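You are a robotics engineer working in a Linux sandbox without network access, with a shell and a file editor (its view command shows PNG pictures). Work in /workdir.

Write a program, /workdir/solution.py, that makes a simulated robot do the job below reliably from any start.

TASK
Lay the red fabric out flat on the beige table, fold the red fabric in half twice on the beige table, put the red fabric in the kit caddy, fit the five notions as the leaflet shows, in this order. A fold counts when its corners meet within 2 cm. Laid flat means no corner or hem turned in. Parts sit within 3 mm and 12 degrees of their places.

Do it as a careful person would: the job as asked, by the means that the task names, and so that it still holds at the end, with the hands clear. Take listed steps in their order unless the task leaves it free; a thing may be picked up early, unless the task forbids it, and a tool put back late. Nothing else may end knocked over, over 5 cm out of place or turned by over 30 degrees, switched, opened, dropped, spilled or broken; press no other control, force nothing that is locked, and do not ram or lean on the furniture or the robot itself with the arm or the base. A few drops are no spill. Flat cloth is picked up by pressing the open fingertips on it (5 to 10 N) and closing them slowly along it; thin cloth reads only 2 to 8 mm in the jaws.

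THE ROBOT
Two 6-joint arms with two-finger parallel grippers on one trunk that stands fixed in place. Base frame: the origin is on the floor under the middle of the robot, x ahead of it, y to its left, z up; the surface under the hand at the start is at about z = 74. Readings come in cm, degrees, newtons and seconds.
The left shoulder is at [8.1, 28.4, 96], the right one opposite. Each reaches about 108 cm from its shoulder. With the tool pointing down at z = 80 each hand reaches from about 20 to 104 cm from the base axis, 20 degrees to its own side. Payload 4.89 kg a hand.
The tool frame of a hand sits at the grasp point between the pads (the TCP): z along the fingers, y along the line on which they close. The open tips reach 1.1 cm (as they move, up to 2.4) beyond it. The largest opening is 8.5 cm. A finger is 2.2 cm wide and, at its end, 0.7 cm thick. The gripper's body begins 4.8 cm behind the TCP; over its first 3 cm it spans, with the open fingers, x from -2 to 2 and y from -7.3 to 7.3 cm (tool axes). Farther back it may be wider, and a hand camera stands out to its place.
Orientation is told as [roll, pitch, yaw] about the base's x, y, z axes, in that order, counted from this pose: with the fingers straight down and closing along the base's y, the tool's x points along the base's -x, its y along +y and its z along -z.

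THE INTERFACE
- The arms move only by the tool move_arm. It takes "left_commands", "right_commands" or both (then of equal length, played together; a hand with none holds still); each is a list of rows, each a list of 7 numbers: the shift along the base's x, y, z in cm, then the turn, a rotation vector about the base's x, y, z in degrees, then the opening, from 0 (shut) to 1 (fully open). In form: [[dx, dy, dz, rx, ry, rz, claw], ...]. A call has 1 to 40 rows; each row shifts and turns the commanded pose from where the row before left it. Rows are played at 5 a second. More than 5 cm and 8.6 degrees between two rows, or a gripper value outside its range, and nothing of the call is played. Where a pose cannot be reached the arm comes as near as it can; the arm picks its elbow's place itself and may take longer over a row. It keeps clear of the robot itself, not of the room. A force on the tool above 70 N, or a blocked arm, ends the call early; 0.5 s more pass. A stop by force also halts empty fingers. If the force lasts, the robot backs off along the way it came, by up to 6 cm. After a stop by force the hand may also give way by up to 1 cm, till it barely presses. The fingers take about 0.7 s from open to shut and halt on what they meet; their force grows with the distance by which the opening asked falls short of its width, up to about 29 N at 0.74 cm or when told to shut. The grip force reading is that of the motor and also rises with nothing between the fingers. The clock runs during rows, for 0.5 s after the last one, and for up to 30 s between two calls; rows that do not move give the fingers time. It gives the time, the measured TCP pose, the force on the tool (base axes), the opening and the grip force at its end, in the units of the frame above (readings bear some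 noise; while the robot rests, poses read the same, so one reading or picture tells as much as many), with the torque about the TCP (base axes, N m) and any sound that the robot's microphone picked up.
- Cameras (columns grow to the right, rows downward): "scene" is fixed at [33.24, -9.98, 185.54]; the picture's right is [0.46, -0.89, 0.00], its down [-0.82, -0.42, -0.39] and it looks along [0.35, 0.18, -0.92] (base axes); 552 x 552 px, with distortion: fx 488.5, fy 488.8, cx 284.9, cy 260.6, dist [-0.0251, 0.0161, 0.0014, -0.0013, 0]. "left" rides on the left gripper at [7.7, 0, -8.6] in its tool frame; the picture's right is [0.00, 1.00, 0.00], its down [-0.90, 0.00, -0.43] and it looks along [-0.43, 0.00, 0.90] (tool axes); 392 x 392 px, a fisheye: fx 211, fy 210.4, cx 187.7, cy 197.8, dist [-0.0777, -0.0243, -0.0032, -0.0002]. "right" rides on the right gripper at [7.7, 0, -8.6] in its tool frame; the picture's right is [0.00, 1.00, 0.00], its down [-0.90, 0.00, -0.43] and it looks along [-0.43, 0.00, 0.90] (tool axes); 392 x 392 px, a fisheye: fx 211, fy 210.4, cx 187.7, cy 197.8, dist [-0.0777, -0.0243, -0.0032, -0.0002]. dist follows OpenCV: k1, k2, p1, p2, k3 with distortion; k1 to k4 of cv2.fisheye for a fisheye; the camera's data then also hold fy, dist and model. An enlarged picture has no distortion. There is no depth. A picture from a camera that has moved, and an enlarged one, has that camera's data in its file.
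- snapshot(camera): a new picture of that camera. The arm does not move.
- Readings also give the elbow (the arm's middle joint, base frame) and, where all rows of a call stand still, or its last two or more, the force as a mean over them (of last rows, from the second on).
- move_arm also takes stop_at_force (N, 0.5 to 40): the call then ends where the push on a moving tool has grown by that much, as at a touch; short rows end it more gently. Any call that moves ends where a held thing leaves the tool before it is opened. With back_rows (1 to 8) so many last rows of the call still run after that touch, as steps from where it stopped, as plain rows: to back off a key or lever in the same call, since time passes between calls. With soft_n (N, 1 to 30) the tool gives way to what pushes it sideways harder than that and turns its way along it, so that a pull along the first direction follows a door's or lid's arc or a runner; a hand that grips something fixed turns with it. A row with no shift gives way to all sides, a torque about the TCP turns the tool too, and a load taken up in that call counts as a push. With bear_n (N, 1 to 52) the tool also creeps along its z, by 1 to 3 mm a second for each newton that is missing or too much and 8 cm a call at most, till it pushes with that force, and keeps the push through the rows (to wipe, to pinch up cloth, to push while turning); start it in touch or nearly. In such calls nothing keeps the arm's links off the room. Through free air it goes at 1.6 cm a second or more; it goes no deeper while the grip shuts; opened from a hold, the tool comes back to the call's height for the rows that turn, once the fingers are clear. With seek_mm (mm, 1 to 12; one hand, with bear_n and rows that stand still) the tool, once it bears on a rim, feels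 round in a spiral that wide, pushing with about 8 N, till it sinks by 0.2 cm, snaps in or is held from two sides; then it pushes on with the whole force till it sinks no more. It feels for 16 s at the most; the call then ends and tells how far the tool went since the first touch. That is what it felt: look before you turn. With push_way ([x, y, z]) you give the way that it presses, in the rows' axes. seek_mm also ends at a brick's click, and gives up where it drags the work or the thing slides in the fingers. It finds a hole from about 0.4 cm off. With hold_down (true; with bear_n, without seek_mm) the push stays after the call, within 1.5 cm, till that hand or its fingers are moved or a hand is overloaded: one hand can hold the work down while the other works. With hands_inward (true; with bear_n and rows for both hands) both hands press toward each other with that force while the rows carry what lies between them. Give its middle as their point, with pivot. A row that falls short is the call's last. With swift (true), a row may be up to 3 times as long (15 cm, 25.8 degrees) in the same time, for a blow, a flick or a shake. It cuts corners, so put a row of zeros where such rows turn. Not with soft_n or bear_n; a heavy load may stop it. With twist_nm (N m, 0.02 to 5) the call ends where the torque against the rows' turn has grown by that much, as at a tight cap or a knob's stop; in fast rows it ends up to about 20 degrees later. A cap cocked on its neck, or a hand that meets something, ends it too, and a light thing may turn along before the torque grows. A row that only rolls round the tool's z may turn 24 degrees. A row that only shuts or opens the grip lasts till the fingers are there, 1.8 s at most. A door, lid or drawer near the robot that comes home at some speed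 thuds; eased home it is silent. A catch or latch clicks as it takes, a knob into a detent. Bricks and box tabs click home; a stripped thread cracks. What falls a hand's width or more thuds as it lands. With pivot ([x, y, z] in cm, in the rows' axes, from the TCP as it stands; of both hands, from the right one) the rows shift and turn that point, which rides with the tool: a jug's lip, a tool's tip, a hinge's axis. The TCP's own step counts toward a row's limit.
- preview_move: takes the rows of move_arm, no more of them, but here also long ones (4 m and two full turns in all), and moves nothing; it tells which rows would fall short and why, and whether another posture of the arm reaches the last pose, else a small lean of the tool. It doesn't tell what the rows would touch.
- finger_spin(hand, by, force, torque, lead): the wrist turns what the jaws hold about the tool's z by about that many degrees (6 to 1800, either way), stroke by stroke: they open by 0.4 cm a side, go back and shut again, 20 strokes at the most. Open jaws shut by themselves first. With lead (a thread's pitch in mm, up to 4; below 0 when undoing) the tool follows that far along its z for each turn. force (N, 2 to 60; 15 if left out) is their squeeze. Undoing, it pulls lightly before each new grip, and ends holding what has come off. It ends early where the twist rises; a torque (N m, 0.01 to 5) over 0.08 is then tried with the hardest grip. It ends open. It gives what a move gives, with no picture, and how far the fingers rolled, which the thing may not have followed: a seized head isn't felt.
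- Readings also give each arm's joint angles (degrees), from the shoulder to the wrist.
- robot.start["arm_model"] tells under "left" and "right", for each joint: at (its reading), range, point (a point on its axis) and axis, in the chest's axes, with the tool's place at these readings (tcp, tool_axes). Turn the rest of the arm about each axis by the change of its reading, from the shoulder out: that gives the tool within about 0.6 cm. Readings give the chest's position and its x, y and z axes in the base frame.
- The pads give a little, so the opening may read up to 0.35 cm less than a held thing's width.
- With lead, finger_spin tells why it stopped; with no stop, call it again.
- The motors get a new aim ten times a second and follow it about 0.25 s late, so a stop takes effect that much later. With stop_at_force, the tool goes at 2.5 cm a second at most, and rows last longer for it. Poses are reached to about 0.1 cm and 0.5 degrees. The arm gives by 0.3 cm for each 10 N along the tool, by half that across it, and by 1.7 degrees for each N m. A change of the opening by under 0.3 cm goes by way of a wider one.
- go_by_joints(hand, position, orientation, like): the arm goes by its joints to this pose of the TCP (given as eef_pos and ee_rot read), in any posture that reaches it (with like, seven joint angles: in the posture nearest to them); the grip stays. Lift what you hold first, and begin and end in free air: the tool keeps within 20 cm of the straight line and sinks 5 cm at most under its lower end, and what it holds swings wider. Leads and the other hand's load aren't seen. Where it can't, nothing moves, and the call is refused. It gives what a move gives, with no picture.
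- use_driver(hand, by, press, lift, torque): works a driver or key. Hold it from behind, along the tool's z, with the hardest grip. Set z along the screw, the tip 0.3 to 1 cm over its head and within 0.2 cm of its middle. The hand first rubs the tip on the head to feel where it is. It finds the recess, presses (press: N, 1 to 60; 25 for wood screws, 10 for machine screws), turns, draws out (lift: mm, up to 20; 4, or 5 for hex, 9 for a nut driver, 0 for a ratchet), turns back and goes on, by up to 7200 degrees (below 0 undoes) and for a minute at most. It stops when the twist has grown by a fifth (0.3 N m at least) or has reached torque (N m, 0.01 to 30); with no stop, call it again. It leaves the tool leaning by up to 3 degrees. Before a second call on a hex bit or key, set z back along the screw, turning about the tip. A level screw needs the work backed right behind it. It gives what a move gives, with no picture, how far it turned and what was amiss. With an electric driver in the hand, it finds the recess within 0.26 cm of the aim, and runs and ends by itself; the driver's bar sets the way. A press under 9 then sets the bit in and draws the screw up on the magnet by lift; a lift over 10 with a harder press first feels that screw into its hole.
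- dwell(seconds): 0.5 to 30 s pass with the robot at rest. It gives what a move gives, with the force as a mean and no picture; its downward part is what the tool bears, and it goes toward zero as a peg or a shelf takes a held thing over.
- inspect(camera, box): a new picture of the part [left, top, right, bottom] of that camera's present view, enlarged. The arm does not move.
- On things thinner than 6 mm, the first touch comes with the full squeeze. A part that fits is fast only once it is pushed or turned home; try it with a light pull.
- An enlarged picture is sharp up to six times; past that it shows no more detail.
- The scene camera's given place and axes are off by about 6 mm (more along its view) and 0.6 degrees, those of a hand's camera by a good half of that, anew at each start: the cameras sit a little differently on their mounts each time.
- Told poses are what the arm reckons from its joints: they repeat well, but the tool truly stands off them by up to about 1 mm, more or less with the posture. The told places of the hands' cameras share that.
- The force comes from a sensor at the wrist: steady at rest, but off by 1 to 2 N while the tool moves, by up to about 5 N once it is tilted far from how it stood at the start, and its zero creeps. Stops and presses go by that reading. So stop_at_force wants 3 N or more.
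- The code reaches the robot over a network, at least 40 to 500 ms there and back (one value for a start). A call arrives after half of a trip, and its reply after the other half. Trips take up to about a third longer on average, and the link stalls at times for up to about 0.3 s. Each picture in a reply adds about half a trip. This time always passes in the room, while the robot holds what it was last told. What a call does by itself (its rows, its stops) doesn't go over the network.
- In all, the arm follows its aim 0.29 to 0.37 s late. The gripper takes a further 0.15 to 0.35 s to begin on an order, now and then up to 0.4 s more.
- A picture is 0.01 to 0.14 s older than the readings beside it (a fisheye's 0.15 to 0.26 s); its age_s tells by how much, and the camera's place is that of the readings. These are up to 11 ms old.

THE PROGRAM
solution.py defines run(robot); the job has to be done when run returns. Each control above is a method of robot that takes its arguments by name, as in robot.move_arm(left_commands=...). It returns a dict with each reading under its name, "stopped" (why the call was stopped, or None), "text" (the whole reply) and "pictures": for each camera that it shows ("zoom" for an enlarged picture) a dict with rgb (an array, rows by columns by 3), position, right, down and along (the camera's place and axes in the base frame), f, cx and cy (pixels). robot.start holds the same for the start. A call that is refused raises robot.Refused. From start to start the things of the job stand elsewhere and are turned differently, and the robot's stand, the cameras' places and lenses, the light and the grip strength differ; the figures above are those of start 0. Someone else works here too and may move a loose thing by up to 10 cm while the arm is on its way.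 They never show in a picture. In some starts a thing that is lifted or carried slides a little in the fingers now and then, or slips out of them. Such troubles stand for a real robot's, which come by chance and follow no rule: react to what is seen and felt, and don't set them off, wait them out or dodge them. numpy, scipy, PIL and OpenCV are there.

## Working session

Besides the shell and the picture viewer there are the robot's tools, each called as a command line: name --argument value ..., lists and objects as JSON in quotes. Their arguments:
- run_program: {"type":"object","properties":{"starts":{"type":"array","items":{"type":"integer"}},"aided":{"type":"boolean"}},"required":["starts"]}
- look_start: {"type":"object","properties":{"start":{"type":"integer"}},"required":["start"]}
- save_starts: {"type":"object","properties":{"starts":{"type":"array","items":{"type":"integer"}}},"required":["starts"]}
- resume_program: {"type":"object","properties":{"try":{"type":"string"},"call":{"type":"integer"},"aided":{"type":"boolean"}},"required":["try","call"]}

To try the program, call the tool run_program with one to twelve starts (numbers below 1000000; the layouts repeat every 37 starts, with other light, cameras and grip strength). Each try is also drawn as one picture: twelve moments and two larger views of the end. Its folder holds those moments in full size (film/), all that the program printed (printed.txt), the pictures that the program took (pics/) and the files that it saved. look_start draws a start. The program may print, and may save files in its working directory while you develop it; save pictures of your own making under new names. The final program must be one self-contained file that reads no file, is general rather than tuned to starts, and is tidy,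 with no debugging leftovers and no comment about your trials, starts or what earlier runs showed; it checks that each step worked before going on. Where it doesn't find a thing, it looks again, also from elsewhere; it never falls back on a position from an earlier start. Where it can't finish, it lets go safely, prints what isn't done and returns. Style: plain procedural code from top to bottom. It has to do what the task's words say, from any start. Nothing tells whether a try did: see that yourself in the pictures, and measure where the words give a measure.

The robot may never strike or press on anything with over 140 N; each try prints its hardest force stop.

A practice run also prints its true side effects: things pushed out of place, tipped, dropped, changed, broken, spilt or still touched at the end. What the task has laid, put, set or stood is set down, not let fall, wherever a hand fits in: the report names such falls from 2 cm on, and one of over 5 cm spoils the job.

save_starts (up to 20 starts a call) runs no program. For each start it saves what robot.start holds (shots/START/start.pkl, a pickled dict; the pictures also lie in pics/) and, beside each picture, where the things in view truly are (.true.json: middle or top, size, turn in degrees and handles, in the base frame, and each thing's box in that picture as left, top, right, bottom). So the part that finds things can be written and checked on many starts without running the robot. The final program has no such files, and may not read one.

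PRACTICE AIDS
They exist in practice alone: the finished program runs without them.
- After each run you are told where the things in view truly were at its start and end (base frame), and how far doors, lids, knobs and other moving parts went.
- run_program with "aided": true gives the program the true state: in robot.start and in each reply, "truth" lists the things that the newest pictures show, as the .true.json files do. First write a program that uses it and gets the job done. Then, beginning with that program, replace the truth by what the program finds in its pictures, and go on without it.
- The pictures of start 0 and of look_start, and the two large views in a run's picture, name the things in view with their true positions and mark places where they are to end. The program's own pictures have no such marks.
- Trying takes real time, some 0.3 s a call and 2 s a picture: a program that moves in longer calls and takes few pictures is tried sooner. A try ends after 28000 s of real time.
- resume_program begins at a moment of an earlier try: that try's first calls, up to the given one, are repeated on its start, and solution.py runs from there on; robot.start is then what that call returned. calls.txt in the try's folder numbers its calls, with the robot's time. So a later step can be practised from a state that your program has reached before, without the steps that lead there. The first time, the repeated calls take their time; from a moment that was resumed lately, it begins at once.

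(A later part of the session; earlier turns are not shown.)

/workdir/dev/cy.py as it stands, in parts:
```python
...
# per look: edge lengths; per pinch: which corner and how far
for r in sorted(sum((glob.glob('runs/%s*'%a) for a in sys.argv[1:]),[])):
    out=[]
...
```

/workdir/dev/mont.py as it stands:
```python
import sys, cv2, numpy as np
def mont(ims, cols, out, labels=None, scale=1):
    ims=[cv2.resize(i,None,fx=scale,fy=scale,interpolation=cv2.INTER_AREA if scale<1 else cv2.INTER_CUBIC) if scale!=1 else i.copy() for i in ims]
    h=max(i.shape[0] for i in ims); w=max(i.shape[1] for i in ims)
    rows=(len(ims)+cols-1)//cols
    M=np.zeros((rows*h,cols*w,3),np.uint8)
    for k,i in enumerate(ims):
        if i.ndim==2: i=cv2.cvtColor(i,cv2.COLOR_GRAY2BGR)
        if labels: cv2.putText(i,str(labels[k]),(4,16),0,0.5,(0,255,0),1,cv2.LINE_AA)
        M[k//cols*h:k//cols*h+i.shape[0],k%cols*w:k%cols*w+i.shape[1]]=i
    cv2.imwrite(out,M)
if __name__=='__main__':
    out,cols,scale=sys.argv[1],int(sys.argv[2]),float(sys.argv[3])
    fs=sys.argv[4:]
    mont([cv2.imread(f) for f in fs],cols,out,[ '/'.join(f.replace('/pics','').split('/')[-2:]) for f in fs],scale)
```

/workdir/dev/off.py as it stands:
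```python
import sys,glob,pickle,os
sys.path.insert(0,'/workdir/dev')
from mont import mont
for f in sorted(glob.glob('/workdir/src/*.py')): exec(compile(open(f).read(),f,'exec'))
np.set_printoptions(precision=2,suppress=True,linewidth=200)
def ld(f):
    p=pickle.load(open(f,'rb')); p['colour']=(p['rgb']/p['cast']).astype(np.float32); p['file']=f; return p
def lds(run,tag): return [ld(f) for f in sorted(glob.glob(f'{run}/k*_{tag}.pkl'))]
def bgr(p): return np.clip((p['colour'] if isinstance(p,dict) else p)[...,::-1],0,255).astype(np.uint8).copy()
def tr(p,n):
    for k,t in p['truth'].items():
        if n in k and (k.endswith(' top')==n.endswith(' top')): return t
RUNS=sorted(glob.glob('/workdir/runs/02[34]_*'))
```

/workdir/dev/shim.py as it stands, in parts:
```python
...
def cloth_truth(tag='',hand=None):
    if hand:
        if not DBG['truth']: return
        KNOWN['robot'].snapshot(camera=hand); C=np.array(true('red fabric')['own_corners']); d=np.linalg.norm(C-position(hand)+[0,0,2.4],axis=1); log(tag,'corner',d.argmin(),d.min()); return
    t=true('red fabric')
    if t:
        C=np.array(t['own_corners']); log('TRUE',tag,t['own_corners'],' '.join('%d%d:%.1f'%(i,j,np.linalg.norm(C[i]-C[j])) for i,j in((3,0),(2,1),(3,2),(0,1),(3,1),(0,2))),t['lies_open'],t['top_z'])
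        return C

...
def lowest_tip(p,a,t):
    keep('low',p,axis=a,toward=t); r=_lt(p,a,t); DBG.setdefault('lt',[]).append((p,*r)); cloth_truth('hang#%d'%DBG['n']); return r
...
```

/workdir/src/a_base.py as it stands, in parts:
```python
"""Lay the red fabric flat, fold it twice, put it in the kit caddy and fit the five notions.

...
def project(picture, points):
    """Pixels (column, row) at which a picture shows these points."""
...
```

```bash
cd /workdir; for r in runs/049_*; do echo == $r; grep '^> \|Error\|Refused\|^TRUE hang' $r/log.txt | cut -c1-170; done; cat > dev/lo.py <<'E'
from off import *
ims=[];lab=[]
cols=int(sys.argv[1]); S=int(sys.argv[2])
for r in sorted(sum((glob.glob('runs/%s*'%a) for a in sys.argv[3:]),[])):
    for p in sorted(lds(r,'low')+lds(r,'tip'),key=lambda p:p['call']):
        im=bgr(p).copy()
        if p['tag']=='low':
            try: m,a=lowest_tip(p,p['axis'],p['toward']); cv2.circle(im,tuple(int(v) for v in project(p,m)),4,(255,255,0),1)
            except RuntimeError: pass
            for i,q in enumerate(tr(p,'red fabric')['own_corners']): cv2.putText(im,str(i),tuple(int(v) for v in project(p,q)),0,0.5,(0,255,0),1)
        ims.append(cv2.resize(im,(S,S),interpolation=cv2.INTER_AREA)); lab.append(r.split('start')[1]+' #%d'%p['call'])
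mont(ims,cols,'v/a.png',lab)
E
python3 dev/lo.py 6 260 049
```

```text
== runs/049_start38
> pinch #8 t15 right {'place': [61.81, -21.61], 'inward': 86.88, 'angle': 87.25} -> True 
    raise RuntimeError("a pose is out of reach")
RuntimeError: a pose is out of reach
== runs/049_start39
> pinch #8 t16 right {'place': [69.98, -20.8], 'inward': 51.49, 'angle': 96.06} -> True 
    raise RuntimeError("a pose is out of reach")
RuntimeError: a pose is out of reach
== runs/049_start43
> pinch #8 t17 right {'place': [65.14, -28.34], 'inward': 115.05, 'angle': 95.93} -> True 
    raise RuntimeError("a pose is out of reach")
RuntimeError: a pose is out of reach
== runs/049_start44
> pinch #8 t17 right {'place': [68.23, -28.63], 'inward': 81.07, 'angle': 87.59} -> True 
    raise RuntimeError("a pose is out of reach")
RuntimeError: a pose is out of reach
```

View /workdir/v/a.png

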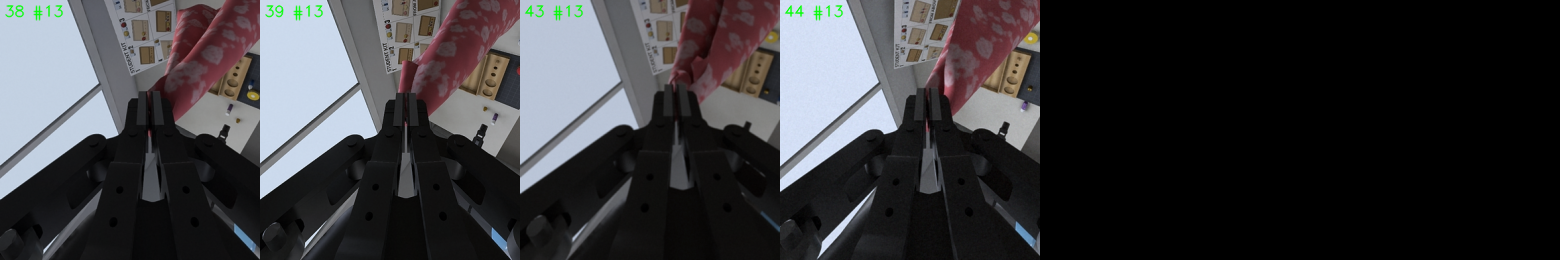

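```bash
cd /workdir && wc -l src/*.py && cat src/a_base.py src/d_spread.py
```

```text
  261 src/a_base.py
  164 src/b_scene.py
  324 src/c_notions.py
  452 src/d_spread.py
  206 src/e_fold.py
   42 src/f_run.py
 1449 total
"""Lay the red fabric flat, fold it twice, put it in the kit caddy and fit the five notions.

Lengths are in cm, angles in degrees, places in the robot's base frame.
"""
import re

import cv2
import numpy as np
from scipy import ndimage
from scipy.optimize import least_squares
from scipy.spatial.transform import Rotation

HANDS = ("left", "right")
SIDE = {"left": 1, "right": -1}
TABLE = 74.0
WIDE = 8.5
UP = np.array([0.0, 0.0, 1.0])

# What the program knows so far: the robot, its last readings and the places it has found.
KNOWN = {}


# ---------------------------------------------------------------- geometry

def rpy(roll=0, pitch=0, yaw=0):
    return Rotation.from_euler("xyz", [roll, pitch, yaw], degrees=True)


def heading(angle):
    """Level unit vector (x, y) at that angle from the base's x."""
    return np.array([np.cos(np.radians(angle)), np.sin(np.radians(angle))])


def angle_of(vector):
    return float(np.degrees(np.arctan2(vector[1], vector[0])))


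def wrap(angle, period=360, middle=0):
    return (angle - middle + period / 2) % period - period / 2 + middle


def length(vector):
    return float(np.linalg.norm(vector))


def above(xy, height):
    """The point that high over the table top."""
    return np.array([xy[0], xy[1], TABLE + height])


def lean(toward, tilt, yaw):
    """Tool orientation: turned by yaw, then tilted so that the fingers point toward an angle."""
    return Rotation.from_rotvec([*(tilt * heading(toward - 90)), 0], degrees=True) * rpy(yaw=yaw)


def placed(pose, points):
    """Points given in a thing's own frame, for the thing at pose (x, y, turn)."""
    return rpy(yaw=pose[2]).apply(points) + [pose[0], pose[1], 0]


def tip_reach(gap):
    """How far the fingertips stand beyond the TCP at that opening."""
    return 2.4 - 5.7 * (1 - np.sqrt(1 - (gap / 11.4 - 0.1) ** 2))


# ---------------------------------------------------------------- moving

def position(hand):
    return np.array(KNOWN["readings"][hand + "_eef_pos"], float)


def orientation(hand):
    return rpy(*KNOWN["readings"][hand + "_ee_rot"])


def opening(hand):
    return KNOWN["readings"][hand + "_opening"]


def tilt_and_yaw(hand, turned):
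    """An orientation as a level rotation vector and a yaw that lies within the wrist's range."""
    _, _, z, w = turned.as_quat()
    yaw = wrap(np.degrees(2 * np.arctan2(z, w)), middle=-15 * SIDE[hand])
    return np.array([*(turned * rpy(yaw=-yaw)).as_rotvec(degrees=True)[:2], yaw])


def rows_through(ways, step, turn):
    """Rows from where the hands are through their waypoints, and the pose that each row ends at."""
    now = {hand: (position(hand), orientation(hand), KNOWN["gap"][hand]) for hand in ways}
    rows, poses = {hand: [] for hand in ways}, {hand: [] for hand in ways}
    for index in range(max(map(len, ways.values()))):
        legs, count = {}, 1
        for hand, way in ways.items():
            given = way[index] if index < len(way) else ()
            given = (given if isinstance(given, tuple) else (given,)) + (None,) * 3
            goal = [old if new is None else new for old, new in zip(now[hand], given)]
            first, last = (np.array([*pose[0], *tilt_and_yaw(hand, pose[1])]) for pose in (now[hand], goal))
            legs[hand] = first, last, goal[2]
            change = last - first
            needed = max(length(change[:3]) / step, (length(change[3:5]) + abs(change[5])) / turn)
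            count = max(count, int(np.ceil(needed - 1e-6)))
        for hand, (first, last, gap) in legs.items():
            for between in np.linspace(first, last, count + 1)[1:]:
                turned = Rotation.from_rotvec([*between[3:5], 0], degrees=True) * rpy(yaw=between[5])
                twist = (turned * now[hand][1].inv()).as_rotvec(degrees=True)
                rows[hand].append([*(between[:3] - now[hand][0]), *twist, gap / WIDE])
                now[hand] = (between[:3], turned, gap)
                poses[hand].append(now[hand])
    return rows, poses


def as_commands(rows):
    return {hand + "_commands": np.array(rows[hand][:40], float).tolist() for hand in rows}


def reachable(ways):
    rows, _ = rows_through(ways, step=20, turn=40)
    return "would fall short" not in KNOWN["robot"].preview_move(**as_commands(rows))["text"]


def move(ways, step=4.5, turn=8, rest=0, **options):
    """Move hands together through waypoints: a place, or a tuple (place, orientation, gap).

    What a waypoint leaves out stays as it is. Tells whether a touch that was asked for ended the move.
    """
    longest = max(map(len, ways.values()))
    ways = {hand: list(way) + [()] * (longest - len(way) + rest) for hand, way in ways.items()}
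    while any(ways.values()):
        rows, poses = rows_through(ways, step, turn)
        reply = KNOWN["readings"] = KNOWN["robot"].move_arm(**as_commands(rows), **options)
        cut = re.search(r"stopped in row (\d+)", reply["text"])
        done = int(cut.group(1)) if cut else 40
        for hand in ways:
            KNOWN["gap"][hand] = poses[hand][:done][-1][2]
        if "out of reach" in reply["text"]:
            raise RuntimeError("a pose is out of reach")
        if reply["stopped"] and "left the tool" not in reply["text"]:
            if "stop_at_force" in options:
                return True
            raise RuntimeError("an arm met something")
        ways = {hand: poses[hand][done:] for hand in poses}
    return False


def move_exactly(hand, place, turned, gap=None, step=4.5):
    move({hand: [(place, turned, gap)]}, step, rest=1)
    for _ in range(3):
        askew = np.degrees((turned * orientation(hand).inv()).magnitude())
        if length(position(hand) - place) < 0.07 and askew < 0.4:
            return
        move({hand: [(place, turned)]}, rest=1)


def outward(hand, place):
    """The angle at which a place lies from that arm's root."""
    return angle_of([place[0] - 6, place[1] - 42 * SIDE[hand]])


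def hover(hand, place, turned):
    """Take the open hand to a pose for looking; where that is too far, look from nearer by."""
    toward = outward(hand, place)
    for back in (0, 2, 4, 7, 10, 14):
        ways = {hand: [(place - [*(back * heading(toward)), 0], lean(toward, 2 * back, 0) * turned, WIDE)]}
        if reachable(ways):
            break
    move(ways, rest=2)


# ---------------------------------------------------------------- cameras

def project(picture, points):
    """Pixels (column, row) at which a picture shows these points."""
    x, y, z = np.moveaxis((np.asarray(points, float) - picture["position"]) @ picture["axes"], -1, 0)
    if picture.get("model") == "fisheye":
        radius = np.hypot(x, y) + 1e-9
        off_axis = np.minimum(np.arctan2(radius, z), 1.4)
        scale = off_axis * np.polyval([*picture["dist"][::-1], 1], off_axis ** 2) / radius
    else:
        scale = 1 / np.maximum(z, 1e-3)
    return np.stack([picture["f"] * x * scale + picture["cx"],
                     picture.get("fy", picture["f"]) * y * scale + picture["cy"]], -1)


def mounted(picture, mount):
    """The picture with its camera's told place corrected by a shift and turn in the camera's axes."""
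    told = picture.get("told", picture["position"])
    axes = np.column_stack([picture["right"], picture["down"], picture["along"]])
    turn = Rotation.from_rotvec(mount[3:], degrees=True).as_matrix()
    return dict(picture, told=told, position=told + axes @ mount[:3], axes=axes @ turn)


def note_cameras(start):
    """Remember how each hand's camera sits on its tool, and its colour cast."""
    for hand in HANDS:
        KNOWN["mount"][hand] = np.zeros(6)
        picture = mounted(start["pictures"][hand], np.zeros(6))
        to_tool = orientation(hand).inv().as_matrix()
        KNOWN["lens"][hand] = dict(picture, axes=to_tool @ picture["axes"],
                                   position=to_tool @ (picture["position"] - position(hand)))
        pixels = picture["rgb"].reshape(-1, 3).astype(float)
        top, bottom = pixels.max(1), pixels.min(1)
        grey = pixels[(top > 60) & (top < 240) & (bottom > 0.7 * top)]
        KNOWN["cast"][hand] = np.median(grey / grey.mean(1, keepdims=True), 0)


def develop(hand, picture):
    balanced = (picture["rgb"] / KNOWN["cast"][hand]).astype(np.float32)
    return dict(mounted(picture, KNOWN["mount"][hand]), colour=balanced)


def snapshot(hand):
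    return develop(hand, KNOWN["robot"].snapshot(camera=hand)["pictures"][hand])


def close_up(hand, middle, half):
    """An enlarged picture of the box that reaches by half (x, y, z) to each side of middle."""
    box = middle + np.array(half) * [[x, y, z] for x in (-1, 0, 1) for y in (-1, 0, 1) for z in (-1, 1)]
    lens = KNOWN["lens"][hand]
    pixels = project(lens, orientation(hand).inv().apply(box - position(hand)))
    size = len(lens["rgb"])
    reach = int(np.clip(np.ptp(pixels, axis=0).max() / 2, size / 12, 0.38 * size))
    column, row = np.clip((pixels.min(0) + pixels.max(0)) / 2, reach, size - reach).astype(int).tolist()
    reply = KNOWN["robot"].inspect(camera=hand, box=[column - reach, row - reach, column + reach, row + reach])
    return develop(hand, reply["pictures"]["zoom"])


def in_view(picture, points):
    """Which of the points a picture shows, leaving out the part that the hand's own fingers can hide."""
    pixels = project(picture, points)
    x, y, z = np.moveaxis((points - picture["position"]) @ picture["axes"], -1, 0)
    framed = np.all((pixels > 1) & (pixels < len(picture["rgb"]) - 2), -1)
    return framed & (y < 0.2 * z) & (np.hypot(x, y) < 1.9 * z)


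def sample(picture, values, points):
    """The values of an image that belongs to the picture, at a 2-d array of points in the room."""
    pixels = project(picture, points).astype(np.float32)
    return cv2.remap(values.astype(np.float32), pixels[..., 0], pixels[..., 1], cv2.INTER_LINEAR)


def crossing(sightings):
    """The point nearest to the lines of sight given as pairs of a picture and a point that it shows."""
    matrix, total = 0, 0
    for picture, point in sightings:
        way = point - picture["position"]
        across = np.eye(3) - np.outer(way, way) / (way @ way)
        matrix, total = matrix + across, total + across @ point
    return np.linalg.solve(matrix, total)


def grid(low, high, height, cell):
    """Points of a level rectangle: rows run along x, columns along y."""
    x, y = np.meshgrid(np.arange(low[0], high[0], cell), np.arange(low[1], high[1], cell), indexing="ij")
    return np.stack([x, y, np.full_like(x, TABLE + height)], -1)


def begin(robot):
    KNOWN.update(robot=robot, readings=robot.start, mount={}, lens={}, cast={}, places={}, lying={}, fitted=[], heap=[])
    KNOWN["gap"] = {hand: min(opening(hand), WIDE) for hand in HANDS}
    note_cameras(robot.start)



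# ---------------------------------------------------------------- seeing the fabric

LONG, SHORT = 46.0, 30.0
BLUR = 0.12  # how far the outline seen lies outside the true one
PRESS = 0.15  # how much deeper than a touch the fingertips go to press with about 6 N
LANE = 28.0  # from the table's right edge to the middle of the free part of its top


def on_table(x, y, height=0):
    """A point told from the table's front right corner."""
    return above(KNOWN["table"] + (x, y), height)


def other(hand):
    return HANDS[hand == "left"]


def rise(hand, height):
    """The waypoint that lifts a hand to at least that height."""
    return eased(hand, above(position(hand), max(position(hand)[2] - TABLE, height)), orientation(hand))


def stand_by(hand):
    """The way that takes a hand up and out of the other one's view."""
    return [rise(hand, 16), (on_table(12, LANE + 7 + 43 * SIDE[hand], 30), rpy(), WIDE)]


def fabric_patch(picture, points):
    """Which of a 2-d array of points show the fabric."""
    red, green, blue = cv2.split(cv2.GaussianBlur(sample(picture, picture["rgb"], points), (0, 0), 1))
    pink = ((red + blue) / 2 - green > 0.035 * red + 2) & (red > blue)
    return largest_patch(ndimage.binary_opening(pink, iterations=2))


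def fabric_outline(picture, low, high, height):
    """The fabric's outline within a rectangle, counterclockwise with a point each 0.25 cm; or None."""
    points = grid(low, high, height, 0.1)
    patch = fabric_patch(picture, points).astype(np.uint8)
    patch = cv2.morphologyEx(patch, cv2.MORPH_CLOSE, cv2.getStructuringElement(cv2.MORPH_ELLIPSE, (35, 35)))
    contours, _ = cv2.findContours(patch, cv2.RETR_EXTERNAL, cv2.CHAIN_APPROX_NONE)
    if not contours or cv2.contourArea(contours[0]) < 60 / 0.1 ** 2:
        return None
    line = ndimage.gaussian_filter1d(points[0, 0, :2] + 0.1 * contours[0][:, 0, ::-1], 1.5, 0, mode="wrap")
    run = np.concatenate([[0], np.cumsum(np.linalg.norm(np.diff(line, axis=0), axis=1))])
    return np.column_stack([np.interp(np.arange(0, run[-1], 0.25), run, values) for values in line.T])


def look_at_fabric():
    """The fabric's outline, seen from over the table; from elsewhere too if it is missing or washed out."""
    seen = []
    for hand, y in (("right", LANE - 2), ("left", LANE + 8), ("right", LANE - 15)):
        move({other(hand): stand_by(other(hand)), hand: [rise(hand, 16)]})
        hover(hand, on_table(22, y, 30), rpy())
        picture = snapshot(hand)
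        line = fabric_outline(picture, on_table(-8, -8), on_table(48, 66), 0.3)
        if line is not None:
            rim = sample(picture, picture["rgb"][..., 0], np.array([[above(point, 0.3) for point in line]]))
            seen.append((np.mean(rim > 253), line))
            if seen[-1][0] < 0.1 or len(seen) > 1:
                break
    if not seen:
        raise RuntimeError("the fabric wasn't found")
    return min(seen, key=lambda view: view[0])[1]


def area_of(line):
    return cv2.contourArea(line.astype(np.float32))


def depth_in(line, point):
    """How far inside an outline a point lies; below zero, outside."""
    return cv2.pointPolygonTest(line.astype(np.float32), point.tolist(), True)


def box_of(line, along):
    """The rectangle that fits an outline: middle, and direction, length and width of the axis nearest along."""
    chords = (np.roll(line, -24, 0) - line) @ [1, 1j]
    turn = wrap(np.degrees(np.angle(np.sum(chords ** 4))) / 4, 90, along)
    axes = np.array([heading(turn), heading(turn + 90)])
    low, high = np.transpose([(np.median(values[values < values.min() + 2]), np.median(values[values > values.max() - 2]))
                              for values in axes @ line.T])
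    return (low + high) / 2 @ axes, turn, *(high - low - 2 * BLUR)


def tips_of(line):
    """Where an outline comes to a point: place, direction into the fabric and angle between the two edges."""
    def edges(near, far):
        ahead, behind = (np.roll(line, way * far, 0) - np.roll(line, way * near, 0) for way in (-1, 1))
        first, last = (np.degrees(np.arctan2(edge[:, 1], edge[:, 0])) for edge in (ahead, behind))
< truncated lines 361-395 >
...() for end in hem.values())
    return behind and area_of(line) > 0.55 * LONG * SHORT and hem


def straight_hem(line, way):
    """Like long_hem, for fabric that lies open: told from its sides, since a corner may be bent up."""
    middle, turn, deep, wide = box_of(line, 0)
    return {hand: dict(place=placed([*middle, turn], [way * deep / 2, side * wide / 2, 0])[:2],
                       inward=turn + angle_of((-way, -side))) for hand, side in SIDE.items()}


def heap_points(line):
    """Points that lie well inside the fabric's outline."""
    points = grid(line.min(0), line.max(0), 0, 1).reshape(-1, 3)[:, :2]
    return [point for point in points if depth_in(line, point) > 3.5]


# ---------------------------------------------------------------- laying the fabric flat

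def within_reach(hand, place, turned):
    return length(place + 24 * turned.apply(UP) - (6, 42 * SIDE[hand], 94)) < 89


def eased(hand, place, turned):
    """A waypoint whose tool leans outward just enough for the arm to reach it."""
    for tilt in range(0, 61, 3):
        leaning = lean(outward(hand, place), tilt, 0) * turned
        if within_reach(hand, place, leaning):
            break
    return place, leaning


def touch_down(hand, spots, yaw, gap, ground=0):
    """Bring both fingertips down on the fabric at the first spot, leaning so as to reach the others too."""
    if length((position(other(hand)) - above(spots[0], 0))[:2]) < 36 and position(other(hand))[2] > TABLE + 8:
        if not holds_fabric(other(hand)):
            move({other(hand): stand_by(other(hand))})
    for yaw, tilt in [(way, tilt) for way in (yaw, outward(hand, spots[0])) for tilt in range(0, 41, 4)]:
        turned = lean(wrap(yaw, 180, outward(hand, spots[0])), tilt, yaw)
        back = tip_reach(gap) * turned.apply(UP) + (ground + 1.1 * np.sin(np.radians(tilt))) * UP
        if all(within_reach(hand, above(spot, 5) + back, turned) for spot in spots):
            move({hand: [rise(hand, 14), (*eased(hand, above(spots[0], 12) + back, turned), gap),
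                         (above(spots[0], 5) + back, turned), above(spots[0], 1.4) + back]}, rest=1)
            return move({hand: [above(spots[0], -0.8) + back]}, step=0.25, stop_at_force=4)
    return False


def holds_fabric(hand):
    return 0.06 < opening(hand) < 2


def pinch(hand, tip, inset=1.85, ground=0):
    """Pinch a tip of the fabric up from the table. Tells whether the jaws hold it."""
    gaps = np.linspace(4, 0, 9)
    yaw = wrap(tip["inward"], 180, -90 * SIDE[hand])
    if not touch_down(hand, [tip["place"] + inset * heading(tip["inward"])], yaw, gaps[0], ground):
        return False
    pressed, turned = position(hand) - (PRESS + tip_reach(gaps[0])) * UP, orientation(hand)
    move({hand: [(pressed + tip_reach(gap) * UP, rpy(yaw=2 * (gaps[0] - gap)) * turned, gap) for gap in gaps]}, rest=4)
    move({hand: [position(hand) + 0.3 * UP, (), (), position(hand) + 3 * UP]}, step=1.5)
    return holds_fabric(hand)


def shake(hands, swing):
    """Shake the hanging fabric back and forth, so that its folds fall out."""
    rows = [[share * swing, 0, 0, 0, 0, 0, 0] for share in (0.5, -1, 0, 1, 0, -1, 0, 1, 0, -0.5, 0, 0, 0, 0)]
    KNOWN["readings"] = KNOWN["robot"].move_arm(swift=True, **{hand + "_commands": rows for hand in hands})


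def release_fabric(hands):
    """Lower what the hands hold of the fabric to the table, open them and lift them off."""
    hands = list(filter(holds_fabric, hands))
    if hands:
        places = {hand: np.clip(position(hand), on_table(10, 5, 4), on_table(32, 52, 4)) for hand in hands}
        move({hand: [rise(hand, 5), eased(hand, places[hand], orientation(hand)), (None, None, 4.0)]
              for hand in hands}, step=3, rest=4)
        move({hand: [rise(hand, 14)] for hand in hands}, step=2)


def dangling(hand, y, height):
    """A waypoint for the one hand that carries the fabric; y counts from the lane's middle to the hand's side."""
    side = SIDE[hand]
    return eased(hand, on_table(15, LANE + side * y, height), lean(-25 * side, 0.6 * height, -90 * side))


def from_side(place, toward, distance):
    """The waypoint at which the open hand, nearly level and with its camera on top, points at a place."""
    turned = lean(toward, 82, toward + 180)
    return place + distance * turned.apply(UP), turned, WIDE


def lowest_tip(picture, axis, toward):
    """The lowest 3 cm of the fabric that hangs around an upright axis: their middle as seen, and their area."""
    heights, aside = np.meshgrid(np.arange(2, 48, 0.1), np.arange(-20, 20, 0.1), indexing="ij")
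    points = above(axis, 0) + heights[..., None] * UP + aside[..., None] * [*heading(toward + 90), 0]
    patch = fabric_patch(picture, points)
    if patch.sum() < 30 / 0.1 ** 2:
        raise RuntimeError("the hanging fabric wasn't seen")
    tip = largest_patch(patch & (heights < heights[patch].min() + 3))
    return points[tip].mean(0), tip.sum() * 0.1 ** 2


def catch_lowest_corner(hand):
    """Let the fabric hang from the other hand and take its lowest corner, from the side that shows it edge-on."""
    holder = other(hand)
    move({hand: stand_by(hand)})
    move({holder: [rise(holder, 15), dangling(holder, 5, 35), dangling(holder, 5, 67)]})
    shake([holder], 9)
    axis, views = position(holder), []
    for toward in SIDE[hand] * np.array([-35, -115]):
        move({hand: [from_side(above(axis, 8), toward, 18)]}, rest=3)
        picture = snapshot(hand)
        views.append((picture, *lowest_tip(picture, axis, toward), toward))
    tip = crossing(view[:2] for view in views)
    toward = min(views, key=lambda view: view[2])[3]
    move({hand: [from_side(tip, toward, 16), from_side(tip, toward, 6)]})
    move({hand: [from_side(tip, toward, 0.3), *((None, None, gap) for gap in np.linspace(WIDE, 0, 9))]}, step=1.2, rest=4)
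    return holds_fabric(hand)


def look_past_holder(hand):
    """The fabric's outline as this hand sees it while the other one holds on; or None."""
    move({hand: [rise(hand, 14)]})
    hover(hand, on_table(20, LANE + 13 * SIDE[hand], 26), rpy())
    return fabric_outline(snapshot(hand), on_table(-2, -2), on_table(46, 60), 0.3)


def hem_end(line, hand):
    """Of the two corners that trail behind a diagonal, at best the one that a long hem joins to the other hand."""
    held = position(other(hand))[:2]
    tips = [tip for tip in square_tips(line, 20) if tip["place"][0] < held[0] - 10 and length(tip["place"] - held) > 24]
    return min(tips, key=lambda tip: (length(tip["place"] - held) < 31, tip["place"][0]), default=None)


def pinch_hem_end(hand):
    for inset in (1.85, 2.25, 2.65):
        line = look_past_holder(hand)
        tip = line is not None and hem_end(line, hand)
        if not tip or not holds_fabric(other(hand)):
            return False
        if pinch(hand, tip, inset):
            return True
    return False


def held_apart(span, yaws, *way):
    """Waypoints of the two hands as they carry the fabric between them through pairs of x and height."""
    return {hand: [eased(hand, on_table(x, LANE + SIDE[hand] * span / 2, height), rpy(yaw=yaw)) for x, height in way]
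            for hand, yaw in zip(HANDS, yaws)}


def hang_between_hands(span, yaws):
    """Lift the fabric by two tips and draw it nearly taut. Gives the distance between the hands, or 0."""
    slack = min(length(position("left") - position("right")) - 2, span - 7)
    move({hand: [rise(hand, 24)] for hand in HANDS})
    move(held_apart(slack, yaws, (14, 36)), rest=2)
    if move(held_apart(span, yaws, (14, 36)), step=0.4, stop_at_force=3.5):
        span = length(position("left") - position("right")) - 1
        move(held_apart(span, yaws, (14, 36)))
    return span if all(map(holds_fabric, HANDS)) else 0


def shake_loose(hand, span):
    """Shake the fabric with its held hem nearly upright, so that no flap stays draped over that hem."""
    side, lower = SIDE[hand], other(hand)
    move({hand: [eased(hand, on_table(14, LANE + 0.2 * side * span, 62), lean(-25 * side, 35, -90 * side))],
          lower: [eased(lower, on_table(14, LANE - 0.25 * side * span, 62 - 0.75 * span),
                        lean(90 * side, 45, 90 * side))]})
    shake(HANDS, 9)
    move(held_apart(span - 4, (-90, 90), (14, 40)))


def let_hem_fall(hand):
    away = position(hand) + (-1, 3 * SIDE[hand], 2)
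    move({hand: [(None, None, 3.0)]}, rest=4)
    move({hand: [away]}, step=0.8)
    move({hand: [rise(hand, 14)]}, step=2.5)


def lay_over_edge(hand):
    """Draw the fabric by a long hem toward the robot and let that hem hang free over the table's edge.

    The hand named lets go only once the other one has seen the fabric lie open.
    """
    yaws = (-45, 45)
    span = hang_between_hands(LONG - 3, yaws)
    if span > LONG - 9:
        shake(HANDS, 8)
        move(held_apart(span, yaws, (36, 35), (34, 31), (24, 27), (12, 20), (3, 9), (-0.5, 4), (-1.5, 2.7)), step=2)
        let_hem_fall(other(hand))
        line = look_past_holder(other(hand))
        if line is not None and free_far_hem(line):
            let_hem_fall(hand)


def take_hem_end(hand):
    """While the other hand holds a corner, get the far end of that corner's long hem into this one.

    This hand first takes the corner that hangs lowest. Laid down by the diagonal between the hands, the
    fabric shows its other two corners, and it changes over to one of them. Tells whether both hands hold on.
    """
    yaws = (90 * SIDE[hand],) * 2
    span = catch_lowest_corner(hand) and hang_between_hands(np.hypot(LONG, SHORT) - 6, yaws)
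    if not span:
        return False
    shake(HANDS, 8)
    move(held_apart(span, yaws, (-3, 32), (-3, 18), (9, 7), (29, 5)), step=3)
    release_fabric([hand])
    span = pinch_hem_end(hand) and hang_between_hands(LONG - 4, (-90, 90))
    if span:
        shake_loose(hand, span)
    return all(map(holds_fabric, HANDS))


def open_out(line, hand):
    """Take the fabric up and try to lay it down open, its near hem over the table's edge."""
    hem = area_of(line) > 0.7 * LONG * SHORT and long_hem(line, -1)
    if pinch(hand, hem[hand] if hem else outermost_tip(line, hand)) and hem and pinch(other(hand), hem[other(hand)]):
        lay_over_edge(hand)
    for _ in range(5):
        hand = other(hand) if holds_fabric(hand) else hand
        if not holds_fabric(other(hand)):
            return
        move({hand: [(None, None, WIDE)]}, rest=2)
        if take_hem_end(hand):
            lay_over_edge(hand)


def slide(strokes, gap, turn):
    """Press on the fabric and slide it, turning it by an angle. strokes gives each hand's place, goal and yaw."""
    if not all(touch_down(hand, (place, goal), yaw, gap) for hand, (place, goal, yaw) in strokes.items()):
        raise RuntimeError("the fabric lies out of reach")
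    ways = {}
    for hand, (place, goal, _) in strokes.items():
        pressed = position(hand) - PRESS * UP
        ways[hand] = [pressed, (pressed + [*(goal[:2] - place[:2]), 0], rpy(yaw=turn) * orientation(hand))]
    move(ways, step=0.8, turn=5, rest=1)
    move({hand: [position(hand) + 4 * UP] for hand in strokes}, step=2)


def slide_hem(hem, x, way):
    """Draw the near (way -1) or far (1) hem by both its ends till it lies square at x from the table's edge."""
    askew = angle_of(hem["left"]["place"] - hem["right"]["place"]) - 90
    strokes = {}
    for hand in HANDS:
        inset = np.array([-3.6 * way, -2.0 * SIDE[hand], 0])
        strokes[hand] = (placed([*hem[hand]["place"], askew], inset),
                         on_table(x, LANE + SIDE[hand] * LONG / 2) + inset, -45 * SIDE[hand])
    slide(strokes, 0, -askew)


def touch_corner(hand, corner, ground=0):
    """Set the shut fingers on the fabric near a corner. Gives the stroke from there to the corner, or None."""
    spots = [above(corner["place"] + inset * heading(corner["inward"]), 0) for inset in (4.2, 1.2)]
    return spots[1] - spots[0] if touch_down(hand, spots, wrap(corner["inward"] + 90, 180), 0, ground) else None


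def iron(hand, corner, ground=0):
    """Stroke a corner outward and press it down. The hand stays on it."""
    stroke = touch_corner(hand, corner, ground)
    if stroke is not None:
        first, last = position(hand), position(hand) + stroke
        move({hand: [first + 0.35 * UP, (), last + 0.35 * UP, (), last - PRESS * UP]}, step=0.5, rest=3)


def iron_hems(line, ways):
    """Iron the corners of the far (way 1) or near (-1) hem, the other hand holding a far corner down meanwhile."""
    touch_corner("left", straight_hem(line, 1)["left"])
    for hand, order in (("right", ways[::-1]), ("left", ways)):
        for way in order:
            iron(hand, straight_hem(line, way)[hand])


def lies_open(line):
    _, turn, deep, wide = box_of(line, 0)
    return abs(turn) < 20 and abs(deep - SHORT) < 1.5 and abs(wide - LONG) < 1.5 and area_of(line) > 0.98 * deep * wide


def lies_flat(line, slack=0.7):
    """Whether the fabric lies open on the table and reaches to within slack of its rectangle's four corners."""
    corners = [corner["place"] for way in (1, -1) for corner in straight_hem(line, way).values()]
    reached = all(depth_in(line, corner) > -slack for corner in corners)
    return reached and lies_open(line) and np.all(line > KNOWN["table"])


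def smooth_fabric():
    """If the fabric's far hem lies free, draw all of it onto the table by that hem. Gives the outline."""
    line = look_at_fabric()
    for _ in range(2):
        if not free_far_hem(line):
            break
        slide_hem(free_far_hem(line), SHORT + 2, 1)
        line = look_at_fabric()
        if lies_open(line):
            iron_hems(line, (1, -1))
            line = look_at_fabric()
        if lies_flat(line):
            break
    return line


def put_fabric_down():
    """Leave whatever the hands hold of the fabric lying on the free part of the table."""
    hands = list(filter(holds_fabric, HANDS))
    if len(hands) == 1:
        hand, way = hands[0], ((3, 35), (0, 58), (-8, 56), (-6, 45), (8, 22), (21, 5))
        move({other(hand): stand_by(other(hand))})
        move({hand: [rise(hand, 15), *(dangling(hand, y, height) for y, height in way)]}, step=3)
    release_fabric(hands)


def spread_fabric():
    """Lay the fabric out flat. Gives its outline."""
    for attempt, hand in enumerate(("right", "right", "left") * 4):
        try:
            put_fabric_down()
            line = smooth_fabric()
            if lies_flat(line):
                return line
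            if attempt > 3 and lies_flat(line, slack=1.2):
                print("Not quite flat: the tip of a corner stays bent in. Going on with it as it is.")
                return line
            open_out(line, hand)
        except RuntimeError as trouble:
            print(f"Spreading the fabric anew, as {trouble}.")
    put_fabric_down()
    raise RuntimeError("the fabric wouldn't lie flat")
```

```bash
cd /workdir && cat dev/shim.py dev/e_air.py dev/e_full.py dev/b.sh; ls runs | tail -8; cat src/f_run.py
```

```text
# ---- development shim
import time, pickle, builtins
DBG={'truth':{}, 't0':time.time(),'n':0,'pics':[]}
def log(*a):
    with open('log.txt','a') as f: builtins.print(*[np.round(x,2).tolist() if isinstance(x,(np.ndarray,float)) else x for x in a],file=f)
class Spy:
    def __init__(s,r): s.r=r; s.start=r.start; s.Refused=r.Refused; s.note(r.start)
    def note(s,r):
        for t in r.get('truth') or []: DBG['truth'][t['name']+('' if 'centre' in t else ' top')]=t
    def __getattr__(s,n):
        def call(**k):
            r=getattr(s.r,n)(**k); s.note(r); DBG['n']+=1
            if n=='move_arm':
                ex=[l[:150] for l in r['text'].split('\n') if not l.startswith(('left_','right_','chest','time_s','left joints','right joints'))]
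                log('  #%d t=%.0f'%(DBG['n'],r['time_s']),*['%s%d %s %s F%s o%.2f'%(h[0],len(k[h+'_commands']),r[h+'_eef_pos'],r[h+'_ee_rot'],r[h+'_contact_force'],r[h+'_opening']) for h in HANDS if h+'_commands' in k],*ex)
            if n=='preview_move' and 'fall short' in r['text']: log('  preview',r['text'][:170].replace('\n',' | '))
            for p in (r.get('pictures') or {}).values():
                p['truth']=dict(DBG['truth']); p['call']=DBG['n']; p['hand']=k.get('camera')
            return r
        return call
def true(n):
    for k,t in DBG['truth'].items():
        if n in k and (k.endswith(' top')==n.endswith(' top')): return t
def keep(tag,pic,**more):
    q={k:v for k,v in pic.items() if k!='colour'}; q.update(more,tag=tag,cast=KNOWN['cast'].get(pic.get('hand')),known={k:KNOWN.get(k) for k in('table','caddy')})
    pickle.dump(q,open('k%03d_%s.pkl'%(pic.get('call',0),tag),'wb')); return pic
def cloth_truth(tag='',hand=None):
    if hand:
        if not DBG['truth']: return
        KNOWN['robot'].snapshot(camera=hand); C=np.array(true('red fabric')['own_corners']); d=np.linalg.norm(C-position(hand)+[0,0,2.4],axis=1); log(tag,'corner',d.argmin(),d.min()); return
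    t=true('red fabric')
    if t:
        C=np.array(t['own_corners']); log('TRUE',tag,t['own_corners'],' '.join('%d%d:%.1f'%(i,j,np.linalg.norm(C[i]-C[j])) for i,j in((3,0),(2,1),(3,2),(0,1),(3,1),(0,2))),t['lies_open'],t['top_z'])
        return C

_run=run
def run(robot):
    import traceback
    try:
        spy=Spy(robot)
        if len(spy.start.get('pictures') or {})<3: spy.start=dict(spy.start,pictures={h:spy.snapshot(camera=h)['pictures'][h] for h in HANDS})
        begin(spy); experiment(KNOWN['robot'])
    except Exception: log(traceback.format_exc()); builtins.print('EXC')
    log('real',time.time()-DBG['t0'],'sim',KNOWN['readings']['time_s'])
_fo=fabric_outline
def fabric_outline(picture,*a,**k):
    line=_fo(picture,*a,**k); keep('fab',picture,line=line); cloth_truth('look#%d area %.0f'%(DBG['n'],area_of(line) if line is not None else 0)); return line
_lt=lowest_tip
def lowest_tip(p,a,t):
    keep('low',p,axis=a,toward=t); r=_lt(p,a,t); DBG.setdefault('lt',[]).append((p,*r)); cloth_truth('hang#%d'%DBG['n']); return r
def _cl(r,h):
    v=DBG['lt'][-2:]; C=np.array(true('red fabric')['own_corners']); x=crossing(q[:2] for q in v); k=np.linalg.norm(C-x,axis=1).argmin()
    return ['c%d'%k,x-C[k],[v[0][2],v[1][2]],opening(h)]
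def brief(x):
    if isinstance(x,np.ndarray): return np.round(x,2).tolist() if x.size<7 else '..'
    if isinstance(x,(float,np.floating)): return round(float(x),2)
    if isinstance(x,(tuple,list)): return [brief(v) for v in x] if len(x)<5 else '..'
    if isinstance(x,dict): return {k:brief(v) for k,v in x.items()} if len(x)<4 else '..'
    if isinstance(x,Rotation): return np.round(x.as_euler('xyz',degrees=True)).tolist()
    if isinstance(x,np.bool_): return bool(x)
    return x
def traced(name,after=None):
    f=globals()[name]
    def g(*a,**k):
        r=f(*a,**k); more=''
        try: more=brief(after(r,*a)) if after else ''
        except Exception as e: more='-'
        log('>',name,'#%d t%.0f'%(DBG['n'],KNOWN['readings']['time_s']),*[brief(x) for x in a],'->',brief(r),more); return r
    globals()[name]=g
def _size(r,line,*a):
    t=box_of(line,90)[1]; return [np.ptp(line@np.transpose([heading(t),heading(t+90)]),axis=0),box_of(line,90)[1:],area_of(line)]
def _tn(r,name,*a): t=true(name); return [r[0]-t['centre'],t['tilt']]
for n in 'pinch hang_between_hands take_hem_end sits_in_seat scoop set_aside stand_up fit_notion lies_in_tray'.split(): traced(n)
traced('has_size',_size); traced('spread_fabric',lambda r:box_of(r,0)); traced('sight_notion',lambda r,n:[*_tn(r,n),KNOWN['lying'][n]])
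traced('catch_lowest_corner',_cl); traced('plan_grip'); traced('insert',lambda r,n,h:[position('left')[2]-TABLE-h,opening('left')])
traced('find_caddy',lambda r,*a:KNOWN['caddy']-[*true('kit caddy')['centre'][:2],0])
def state():
    log('STATE',repr({k:({a:np.round(b,3).tolist() for a,b in KNOWN[k].items()} if isinstance(KNOWN[k],dict) else np.round(KNOWN[k],3).tolist()) for k in('table','caddy','mat','mount','places','cast')}))
traced('get_ready',lambda r:state())
def restore(start):
    for k,v in STATES[start].items(): KNOWN[k]={a:np.array(b) for a,b in v.items()} if isinstance(v,dict) else np.array(v)
    for h in HANDS:
        if opening(h)<1.2: KNOWN['gap'][h]=0
def guarded(f,*a):
    import traceback
    try: return f(*a)
    except Exception:
        log(traceback.format_exc()); builtins.print('EXC'); withdraw()
class Cap(Exception): pass
CAP=330
_oo=take_hem_end
def take_hem_end(h):
    if KNOWN['readings']['time_s']>CAP: raise Cap()
    return _oo(h)
_sh=shake
def shake(hands,s):
    _sh(hands,s)
    if len(hands)==1: h=hands[0]; keep('tip',close_up(h,position(h)-2*orientation(h).apply(UP),(4,4,4)))
def experiment(robot):
    KNOWN['table']=np.array(true('kit caddy')['centre'][:2])-(27.6,74.85)
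    line=look_at_fabric()
    try: open_out(line,'right')
    except Cap: return
    put_fabric_down(); line=look_at_fabric()
    if free_far_hem(line): slide_hem(free_far_hem(line),SHORT+2,1); line=look_at_fabric()
CAP=1500
class Cap(Exception): pass
_oo=take_hem_end
def take_hem_end(h):
    if KNOWN['readings']['time_s']>CAP-400: raise Cap()
    return _oo(h)
_sf=spread_fabric
def spread_fabric():
    if KNOWN['readings']['time_s']>CAP-500: raise Cap()
    return _sf()
_sn=sight_notion
def sight_notion(n):
    r=_sn(n)
    if r and length(r[0][:2]-seat_of(n))<3: log('> seat',n.split()[0],np.array([length(r[0][:2]-seat_of(n)),r[0][2]-TABLE]),'-> ')
    return r
def experiment(robot):
    get_ready()
    guarded(put_fabric_away)
    for n in NOTIONS:
        if KNOWN['readings']['time_s']<CAP: guarded(fit_notion,n)
    withdraw()
cd /workdir; python3 - <<'E'
import glob
S={}
for f in sorted(glob.glob('runs/*/log.txt')):
    for l in open(f):
        if l.startswith('STATE'): S[f.split('/')[1]]=eval(l[6:])
open('dev/states.py','w').write('STATES='+repr(S)+'\n')
E
cat src/*.py dev/shim.py dev/states.py dev/e.py > solution.py; python3 -m py_compile solution.py
045_start56
046_start38
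047_start38
048_start38
049_start38
049_start39
049_start43
049_start44


# ---------------------------------------------------------------- the job

def get_ready():
    """Find the caddy, the table and the fabric, and make room for spreading it."""
    find_caddy(calibrate=True)
    KNOWN["mat"] = KNOWN["caddy"][1]
    move({"left": [(above(KNOWN["caddy"], 30), rpy())]})
    find_table()
    KNOWN["heap"] = heap_points(look_at_fabric())
    move({"right": stand_by("right")})
    clear_table()
    KNOWN["heap"] = []


def withdraw():
    """Set down whatever a hand still holds, and lift both hands clear."""
    for hand in HANDS:
        try:
            if KNOWN["gap"][hand] == 0 and opening(hand) > 0.06:
                move({hand: [above(position(hand), 3)]}, step=0.5, stop_at_force=4)
                move({hand: [(None, None, opening(hand) + 1.5)]}, rest=3)
            move({hand: [rise(hand, 25)]}, step=2)
        except (RuntimeError, KNOWN["robot"].Refused) as trouble:
            print(f"The {hand} hand isn't clear: {trouble}.")


def run(robot):
    begin(robot)
    to_do = ["lay the fabric flat, fold it twice, put it in the caddy", *(f"fit the {name}" for name in NOTIONS)]
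    try:
        get_ready()
        put_fabric_away()
        to_do.pop(0)
        for name in NOTIONS:
            fit_notion(name)
            to_do.pop(0)
        print("The fabric is folded and in the caddy, and the five notions are fitted.")
    except (RuntimeError, robot.Refused) as trouble:
        print(f"Stopped, as {trouble}. Not done: {', '.join(to_do)}.")
    withdraw()
```

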